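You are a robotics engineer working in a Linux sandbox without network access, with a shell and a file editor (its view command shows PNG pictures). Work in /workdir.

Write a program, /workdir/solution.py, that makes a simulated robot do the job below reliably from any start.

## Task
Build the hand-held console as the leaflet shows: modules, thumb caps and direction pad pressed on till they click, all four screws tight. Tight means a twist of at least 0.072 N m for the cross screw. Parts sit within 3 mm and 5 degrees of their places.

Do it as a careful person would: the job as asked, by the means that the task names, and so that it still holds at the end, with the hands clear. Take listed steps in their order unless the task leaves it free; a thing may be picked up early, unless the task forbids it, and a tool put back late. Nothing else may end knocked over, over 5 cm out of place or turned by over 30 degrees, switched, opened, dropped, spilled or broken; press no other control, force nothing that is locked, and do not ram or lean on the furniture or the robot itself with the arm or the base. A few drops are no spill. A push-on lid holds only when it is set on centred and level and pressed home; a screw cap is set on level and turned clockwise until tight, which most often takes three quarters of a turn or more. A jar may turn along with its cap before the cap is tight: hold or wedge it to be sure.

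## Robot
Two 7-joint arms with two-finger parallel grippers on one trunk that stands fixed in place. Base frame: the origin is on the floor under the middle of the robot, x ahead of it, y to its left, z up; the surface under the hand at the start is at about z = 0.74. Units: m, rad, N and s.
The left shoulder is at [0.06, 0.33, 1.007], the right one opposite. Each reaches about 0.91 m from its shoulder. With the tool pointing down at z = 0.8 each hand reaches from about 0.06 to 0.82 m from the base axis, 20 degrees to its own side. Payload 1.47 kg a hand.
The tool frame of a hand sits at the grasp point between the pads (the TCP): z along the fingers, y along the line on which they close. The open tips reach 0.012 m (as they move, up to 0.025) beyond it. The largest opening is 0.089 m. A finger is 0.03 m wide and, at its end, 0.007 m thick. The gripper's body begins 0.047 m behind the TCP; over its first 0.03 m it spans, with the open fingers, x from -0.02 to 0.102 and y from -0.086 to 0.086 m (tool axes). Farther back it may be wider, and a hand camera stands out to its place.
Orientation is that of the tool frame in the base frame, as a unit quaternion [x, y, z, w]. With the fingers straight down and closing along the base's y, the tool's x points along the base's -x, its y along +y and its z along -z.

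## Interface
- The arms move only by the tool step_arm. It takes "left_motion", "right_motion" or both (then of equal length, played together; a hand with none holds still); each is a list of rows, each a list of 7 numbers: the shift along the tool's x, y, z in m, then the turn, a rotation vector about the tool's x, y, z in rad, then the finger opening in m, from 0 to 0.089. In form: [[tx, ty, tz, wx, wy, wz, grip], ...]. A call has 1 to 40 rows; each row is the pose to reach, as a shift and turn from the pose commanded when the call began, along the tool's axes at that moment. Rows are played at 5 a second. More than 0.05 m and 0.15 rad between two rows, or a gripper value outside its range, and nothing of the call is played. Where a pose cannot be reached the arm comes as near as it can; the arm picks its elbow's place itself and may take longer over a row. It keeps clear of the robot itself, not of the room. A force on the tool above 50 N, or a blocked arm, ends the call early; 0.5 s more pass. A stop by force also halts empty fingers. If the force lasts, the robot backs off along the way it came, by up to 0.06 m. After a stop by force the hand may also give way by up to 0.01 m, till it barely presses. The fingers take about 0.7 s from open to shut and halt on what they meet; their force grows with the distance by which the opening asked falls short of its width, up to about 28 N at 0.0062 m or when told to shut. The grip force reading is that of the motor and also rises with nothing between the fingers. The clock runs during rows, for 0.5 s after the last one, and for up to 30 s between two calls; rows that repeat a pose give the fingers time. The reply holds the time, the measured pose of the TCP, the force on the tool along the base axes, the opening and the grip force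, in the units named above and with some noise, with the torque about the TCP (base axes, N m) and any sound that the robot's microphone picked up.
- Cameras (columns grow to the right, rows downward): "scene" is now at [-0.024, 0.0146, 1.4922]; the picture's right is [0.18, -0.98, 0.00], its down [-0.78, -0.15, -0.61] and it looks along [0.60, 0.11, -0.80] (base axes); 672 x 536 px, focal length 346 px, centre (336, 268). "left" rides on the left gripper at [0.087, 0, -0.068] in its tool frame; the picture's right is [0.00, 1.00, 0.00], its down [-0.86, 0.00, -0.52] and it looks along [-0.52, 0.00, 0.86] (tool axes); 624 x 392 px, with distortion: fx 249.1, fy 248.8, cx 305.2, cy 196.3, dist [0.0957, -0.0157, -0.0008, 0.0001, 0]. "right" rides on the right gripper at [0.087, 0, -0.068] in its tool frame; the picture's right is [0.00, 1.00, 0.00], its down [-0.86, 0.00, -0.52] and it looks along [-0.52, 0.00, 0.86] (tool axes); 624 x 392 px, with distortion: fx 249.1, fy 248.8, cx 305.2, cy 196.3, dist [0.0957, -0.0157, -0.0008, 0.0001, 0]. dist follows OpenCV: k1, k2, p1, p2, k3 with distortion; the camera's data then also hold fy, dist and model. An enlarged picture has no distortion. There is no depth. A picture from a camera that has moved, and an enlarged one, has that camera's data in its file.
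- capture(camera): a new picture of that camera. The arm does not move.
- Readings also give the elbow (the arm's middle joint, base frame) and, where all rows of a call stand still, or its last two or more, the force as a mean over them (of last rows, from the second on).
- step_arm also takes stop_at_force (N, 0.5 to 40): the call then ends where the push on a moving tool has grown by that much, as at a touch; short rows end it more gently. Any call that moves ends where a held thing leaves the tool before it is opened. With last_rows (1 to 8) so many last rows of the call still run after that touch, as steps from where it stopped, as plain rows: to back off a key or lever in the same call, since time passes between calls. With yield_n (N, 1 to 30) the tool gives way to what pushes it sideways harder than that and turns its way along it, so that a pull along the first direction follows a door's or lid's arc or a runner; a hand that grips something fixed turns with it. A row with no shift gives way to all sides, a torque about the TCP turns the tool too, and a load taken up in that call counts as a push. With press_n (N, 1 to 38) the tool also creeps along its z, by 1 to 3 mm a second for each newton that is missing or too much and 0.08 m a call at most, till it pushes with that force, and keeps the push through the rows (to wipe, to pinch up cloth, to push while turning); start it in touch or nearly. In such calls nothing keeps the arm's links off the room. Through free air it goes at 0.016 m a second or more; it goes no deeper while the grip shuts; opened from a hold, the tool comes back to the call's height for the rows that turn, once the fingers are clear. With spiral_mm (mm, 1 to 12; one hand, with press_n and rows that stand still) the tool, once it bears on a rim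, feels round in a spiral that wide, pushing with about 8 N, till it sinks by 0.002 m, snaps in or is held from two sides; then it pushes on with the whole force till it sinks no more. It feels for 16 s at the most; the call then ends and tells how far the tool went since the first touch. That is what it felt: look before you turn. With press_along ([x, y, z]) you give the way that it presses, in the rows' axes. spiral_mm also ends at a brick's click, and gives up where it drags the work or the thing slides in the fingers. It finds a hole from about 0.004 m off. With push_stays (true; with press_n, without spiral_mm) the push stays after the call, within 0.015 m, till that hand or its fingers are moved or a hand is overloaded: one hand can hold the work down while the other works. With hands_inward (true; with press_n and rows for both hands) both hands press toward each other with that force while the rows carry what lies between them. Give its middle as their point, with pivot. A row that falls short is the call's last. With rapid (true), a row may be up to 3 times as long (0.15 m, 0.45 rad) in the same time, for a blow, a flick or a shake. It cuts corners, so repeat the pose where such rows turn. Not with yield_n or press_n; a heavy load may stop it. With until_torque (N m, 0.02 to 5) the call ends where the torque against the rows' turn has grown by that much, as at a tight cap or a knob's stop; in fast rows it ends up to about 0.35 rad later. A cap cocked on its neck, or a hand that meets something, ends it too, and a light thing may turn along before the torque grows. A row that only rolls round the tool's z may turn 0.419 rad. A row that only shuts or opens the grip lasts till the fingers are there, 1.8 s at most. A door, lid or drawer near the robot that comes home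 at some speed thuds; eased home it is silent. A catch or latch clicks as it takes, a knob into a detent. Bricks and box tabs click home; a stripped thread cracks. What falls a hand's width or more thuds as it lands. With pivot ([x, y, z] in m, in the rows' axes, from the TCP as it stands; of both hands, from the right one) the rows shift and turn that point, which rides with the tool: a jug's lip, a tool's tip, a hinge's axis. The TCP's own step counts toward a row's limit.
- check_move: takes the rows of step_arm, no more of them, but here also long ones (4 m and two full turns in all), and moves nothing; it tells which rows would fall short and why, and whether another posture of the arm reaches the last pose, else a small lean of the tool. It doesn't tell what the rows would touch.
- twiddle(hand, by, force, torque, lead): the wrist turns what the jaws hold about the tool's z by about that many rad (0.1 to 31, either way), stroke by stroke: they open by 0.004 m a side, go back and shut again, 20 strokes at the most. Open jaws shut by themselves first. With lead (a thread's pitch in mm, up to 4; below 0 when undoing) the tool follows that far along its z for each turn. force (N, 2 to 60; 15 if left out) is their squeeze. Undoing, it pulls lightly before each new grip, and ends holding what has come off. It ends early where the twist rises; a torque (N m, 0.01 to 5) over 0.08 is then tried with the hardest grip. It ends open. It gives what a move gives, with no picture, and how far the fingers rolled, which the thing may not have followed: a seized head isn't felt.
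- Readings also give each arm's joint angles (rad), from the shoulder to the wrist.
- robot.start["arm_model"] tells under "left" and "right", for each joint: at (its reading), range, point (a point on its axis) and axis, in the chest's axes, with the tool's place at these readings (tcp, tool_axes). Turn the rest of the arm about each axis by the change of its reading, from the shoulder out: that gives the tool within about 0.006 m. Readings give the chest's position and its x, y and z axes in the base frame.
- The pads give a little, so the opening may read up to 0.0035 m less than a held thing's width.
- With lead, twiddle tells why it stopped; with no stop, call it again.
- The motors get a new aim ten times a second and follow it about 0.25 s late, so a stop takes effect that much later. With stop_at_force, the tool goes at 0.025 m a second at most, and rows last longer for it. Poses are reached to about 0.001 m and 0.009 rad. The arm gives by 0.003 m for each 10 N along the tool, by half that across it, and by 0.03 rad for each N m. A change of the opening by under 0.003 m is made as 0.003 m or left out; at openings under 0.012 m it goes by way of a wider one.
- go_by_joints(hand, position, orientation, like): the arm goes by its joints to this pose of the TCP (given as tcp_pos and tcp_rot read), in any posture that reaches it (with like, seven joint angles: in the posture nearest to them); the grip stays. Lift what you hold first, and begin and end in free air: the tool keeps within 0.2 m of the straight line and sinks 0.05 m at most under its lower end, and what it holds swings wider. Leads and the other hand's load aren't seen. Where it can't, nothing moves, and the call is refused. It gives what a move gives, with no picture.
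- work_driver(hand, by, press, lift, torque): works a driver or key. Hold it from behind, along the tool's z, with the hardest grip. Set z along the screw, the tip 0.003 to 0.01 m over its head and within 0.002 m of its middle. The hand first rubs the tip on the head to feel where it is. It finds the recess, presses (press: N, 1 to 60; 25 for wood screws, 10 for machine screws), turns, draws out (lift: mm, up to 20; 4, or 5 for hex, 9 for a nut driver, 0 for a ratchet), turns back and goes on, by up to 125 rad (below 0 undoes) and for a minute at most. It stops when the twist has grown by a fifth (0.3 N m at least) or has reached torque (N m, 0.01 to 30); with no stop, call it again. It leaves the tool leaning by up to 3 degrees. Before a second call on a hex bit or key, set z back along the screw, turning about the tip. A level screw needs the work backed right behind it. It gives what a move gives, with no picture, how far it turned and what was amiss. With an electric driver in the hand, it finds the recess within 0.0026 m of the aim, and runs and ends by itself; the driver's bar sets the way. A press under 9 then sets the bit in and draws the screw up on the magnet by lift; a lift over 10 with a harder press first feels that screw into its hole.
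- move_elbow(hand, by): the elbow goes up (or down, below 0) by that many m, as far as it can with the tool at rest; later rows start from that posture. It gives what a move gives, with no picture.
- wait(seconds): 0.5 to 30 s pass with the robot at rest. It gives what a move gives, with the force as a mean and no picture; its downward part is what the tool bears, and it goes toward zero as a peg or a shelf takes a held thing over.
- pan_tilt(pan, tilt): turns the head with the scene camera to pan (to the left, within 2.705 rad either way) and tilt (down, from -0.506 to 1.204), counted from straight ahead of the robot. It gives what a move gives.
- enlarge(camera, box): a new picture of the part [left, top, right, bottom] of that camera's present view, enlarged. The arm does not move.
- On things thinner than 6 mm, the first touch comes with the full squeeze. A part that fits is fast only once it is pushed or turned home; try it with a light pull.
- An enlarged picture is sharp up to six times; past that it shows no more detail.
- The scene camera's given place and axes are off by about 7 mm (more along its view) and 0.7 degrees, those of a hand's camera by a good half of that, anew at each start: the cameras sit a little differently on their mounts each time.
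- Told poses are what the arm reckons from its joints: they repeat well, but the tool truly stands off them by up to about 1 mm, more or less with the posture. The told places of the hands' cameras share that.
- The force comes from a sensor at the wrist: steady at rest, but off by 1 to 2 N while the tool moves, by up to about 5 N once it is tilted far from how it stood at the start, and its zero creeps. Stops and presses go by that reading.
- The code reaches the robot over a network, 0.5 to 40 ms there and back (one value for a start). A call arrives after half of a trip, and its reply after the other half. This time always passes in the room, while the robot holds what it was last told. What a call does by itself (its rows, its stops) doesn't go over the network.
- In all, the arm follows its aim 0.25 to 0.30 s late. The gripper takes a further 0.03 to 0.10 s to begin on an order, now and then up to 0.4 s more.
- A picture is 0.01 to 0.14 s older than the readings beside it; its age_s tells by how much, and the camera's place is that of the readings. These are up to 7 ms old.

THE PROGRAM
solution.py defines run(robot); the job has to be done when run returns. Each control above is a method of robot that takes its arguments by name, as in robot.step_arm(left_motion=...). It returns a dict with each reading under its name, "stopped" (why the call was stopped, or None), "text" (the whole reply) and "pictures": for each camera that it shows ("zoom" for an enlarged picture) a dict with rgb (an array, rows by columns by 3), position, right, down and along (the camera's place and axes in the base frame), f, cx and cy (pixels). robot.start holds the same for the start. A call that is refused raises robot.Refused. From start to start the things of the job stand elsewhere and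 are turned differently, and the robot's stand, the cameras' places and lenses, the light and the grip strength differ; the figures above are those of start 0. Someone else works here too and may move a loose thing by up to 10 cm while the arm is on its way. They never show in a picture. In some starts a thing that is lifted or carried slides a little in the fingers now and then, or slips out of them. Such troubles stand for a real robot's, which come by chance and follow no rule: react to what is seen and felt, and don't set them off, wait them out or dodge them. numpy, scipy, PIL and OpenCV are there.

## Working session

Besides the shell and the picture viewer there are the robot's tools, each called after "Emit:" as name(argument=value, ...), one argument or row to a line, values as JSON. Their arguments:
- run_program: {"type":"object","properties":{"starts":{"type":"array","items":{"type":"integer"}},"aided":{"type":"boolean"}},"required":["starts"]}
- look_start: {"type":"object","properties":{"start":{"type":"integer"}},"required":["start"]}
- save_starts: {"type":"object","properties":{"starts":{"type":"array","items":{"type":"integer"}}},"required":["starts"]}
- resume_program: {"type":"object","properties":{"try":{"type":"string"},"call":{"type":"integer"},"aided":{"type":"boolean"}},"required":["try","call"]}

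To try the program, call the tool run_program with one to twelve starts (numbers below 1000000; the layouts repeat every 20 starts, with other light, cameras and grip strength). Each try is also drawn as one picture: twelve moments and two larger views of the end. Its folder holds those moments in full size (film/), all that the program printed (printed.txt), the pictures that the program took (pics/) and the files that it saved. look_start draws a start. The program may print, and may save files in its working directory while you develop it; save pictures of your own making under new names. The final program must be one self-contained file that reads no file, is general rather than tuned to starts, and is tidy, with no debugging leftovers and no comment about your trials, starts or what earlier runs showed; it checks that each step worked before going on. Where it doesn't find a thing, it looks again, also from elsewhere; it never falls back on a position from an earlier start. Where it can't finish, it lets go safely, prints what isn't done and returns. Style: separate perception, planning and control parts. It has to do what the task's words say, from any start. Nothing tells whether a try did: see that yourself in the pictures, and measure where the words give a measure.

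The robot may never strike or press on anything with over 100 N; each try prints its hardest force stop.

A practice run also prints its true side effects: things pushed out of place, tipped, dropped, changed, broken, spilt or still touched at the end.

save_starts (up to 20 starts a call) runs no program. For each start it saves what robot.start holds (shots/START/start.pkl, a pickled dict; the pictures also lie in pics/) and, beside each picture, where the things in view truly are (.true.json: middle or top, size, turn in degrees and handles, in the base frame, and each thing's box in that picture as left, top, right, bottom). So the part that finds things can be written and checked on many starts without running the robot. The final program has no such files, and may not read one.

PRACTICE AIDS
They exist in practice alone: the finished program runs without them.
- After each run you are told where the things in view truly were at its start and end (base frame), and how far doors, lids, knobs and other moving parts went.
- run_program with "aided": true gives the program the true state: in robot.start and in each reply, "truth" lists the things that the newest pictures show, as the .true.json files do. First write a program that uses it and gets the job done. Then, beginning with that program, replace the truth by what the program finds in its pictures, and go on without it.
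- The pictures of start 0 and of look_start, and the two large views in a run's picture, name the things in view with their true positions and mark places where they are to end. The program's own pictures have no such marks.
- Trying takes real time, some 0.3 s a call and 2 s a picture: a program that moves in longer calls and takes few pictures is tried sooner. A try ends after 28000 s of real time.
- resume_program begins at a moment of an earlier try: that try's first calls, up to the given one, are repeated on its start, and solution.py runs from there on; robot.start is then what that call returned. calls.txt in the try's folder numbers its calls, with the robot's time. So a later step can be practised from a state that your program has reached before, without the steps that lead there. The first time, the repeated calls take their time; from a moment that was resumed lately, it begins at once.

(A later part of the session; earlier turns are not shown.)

View /workdir/pics/end2.png

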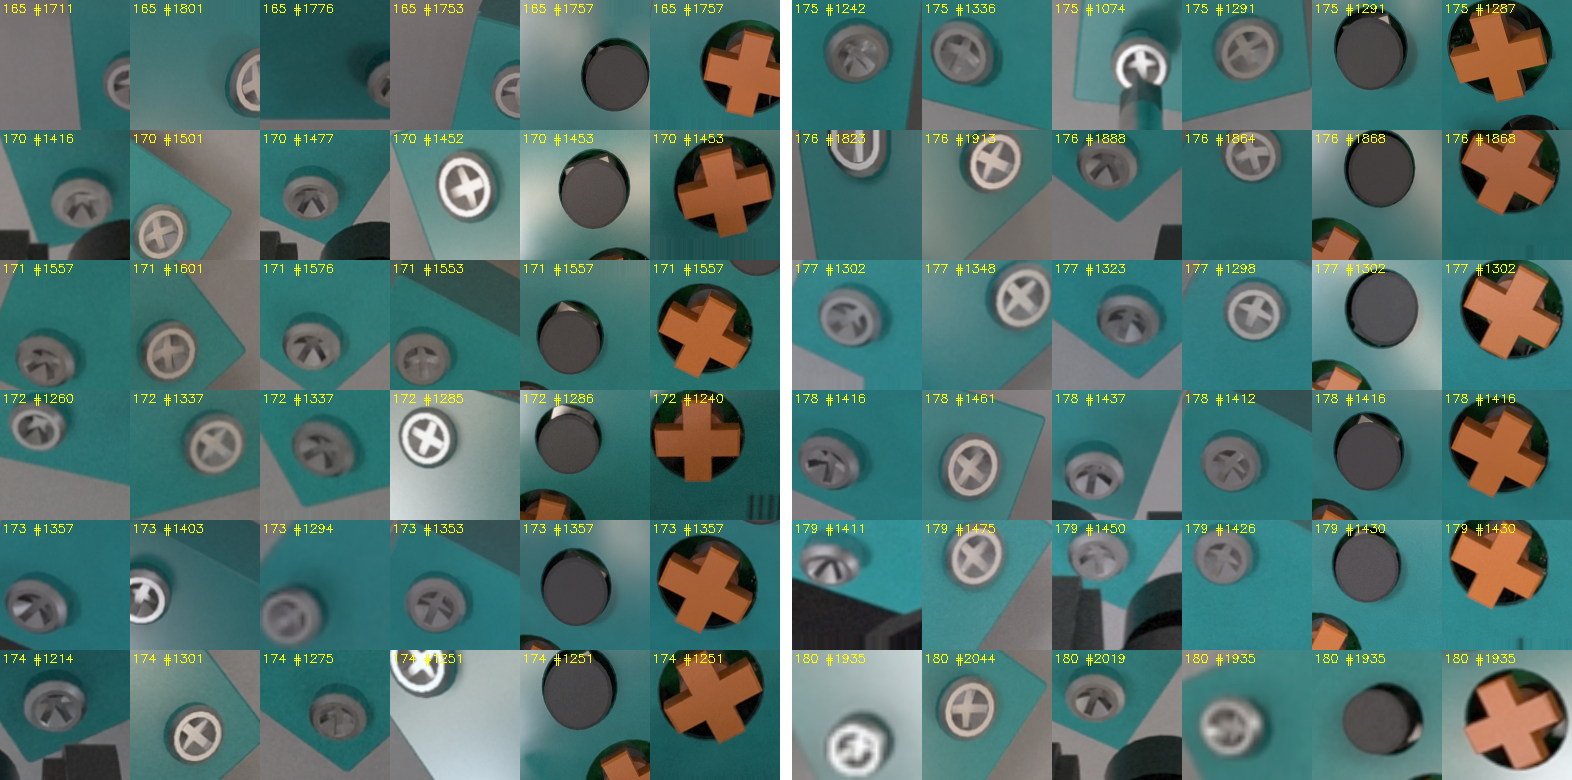

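```bash
cd /workdir && for r in 071 073 076 078 079 082 086; do echo -n "$r: "; for d in runs/${r}_start*; do echo -n "${d##*start}:$(grep -c 'not driven home' $d/printed.txt) "; done; echo; done; echo; cat runs/086_start1{71,72,73,74,75,76,77,78,79,80}/printed.txt | sort | uniq -c | sort -rn; echo; python3 dev/lint.py; awk 'length>120' solution.py | wc -l; grep -n "open(\|import \|truth\|pickle\|sleep" solution.py; grep -n -i "start [0-9]\|trial\|earlier run\|debug\|TODO" solution.py; grep -n "print(" solution.py; sed -n 1,25p solution.py; cmp solution.py runs/086_start180/solution.py && echo identical
```

```text
071: 100:0 101:0 102:0 103:0 104:3 105:1 106:0 107:2 108:3 109:0 110:0 111:0 
073: 112:0 113:0 114:0 115:0 116:0 117:0 118:0 119:2 120:6 121:0 122:0 123:0 
076: 124:0 125:0 126:0 127:1 128:3 129:0 130:0 131:0 132:2 133:0 134:0 135:0 
078: 136:0 137:2 138:0 139:2 140:0 141:0 142:0 143:0 144:0 145:0 146:1 147:1 
079: 148:0 149:0 150:0 151:1 152:1 153:0 154:0 155:0 156:0 157:0 158:0 159:0 
082: 149:2 158:2 160:0 161:2 162:0 163:0 164:0 165:1 166:0 167:0 168:5 169:0 
086: 165:0 170:1 171:6 172:1 173:1 174:0 175:0 176:4 177:0 178:3 179:5 180:1 

     21 setback: the screw is not driven home
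     10 The console is built.
      2 setback: the screw slipped out of the fingers
      2 setback: the fingers did not close on the screw
      1 setback: the thumb cap slipped out of the fingers
      1 setback: the thumb cap is no longer where it was
      1 setback: the speaker slipped out of the fingers
      1 setback: the speaker is no longer where it was
      1 setback: the screw is no longer where it was
      1 setback: the screw does not sit in the fingers as it should
      1 setback: the screw does not go into its place
      1 setback: the screen slipped out of the fingers
      1 setback: the processor module is no longer where it was
      1 setback: the fingers met something beside the amplifier module
      1 setback: the direction pad slipped out of the fingers
      1 setback: the battery is no longer where it was

unused def run 3074
0
6:import itertools
8:import cv2
9:import numpy as np
10:from scipy.optimize import least_squares
11:from scipy.spatial import ConvexHull
12:from scipy.spatial.transform import Rotation
1363:    def footprint(self):
1754:            cost += 200 * max(0.0, clutter.share(apply(pose, grip.footprint())) - 0.004)
3041:                print(f"setback: {trouble}")
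3054:                print(f"setback: {undone}")
3078:    print("Not done: " + "; ".join(name for name, _, _ in left_over) if left_over else "The console is built.")
"""Builds the hand-held console of the leaflet with a two-armed robot.

Parts of this file: geometry, part models, perception, planning, control and the job itself.
Lengths are in metres, except in the part models, which are written in millimetres.
"""
import itertools

import cv2
import numpy as np
from scipy.optimize import least_squares
from scipy.spatial import ConvexHull
from scipy.spatial.transform import Rotation


# ======================================================================== geometry

MM = 0.001
UP = np.array([0.0, 0.0, 1.0])


def unit(v):
    v = np.asarray(v, float)
    return v / np.maximum(np.linalg.norm(v, axis=-1, keepdims=True), 1e-12)


identical
```

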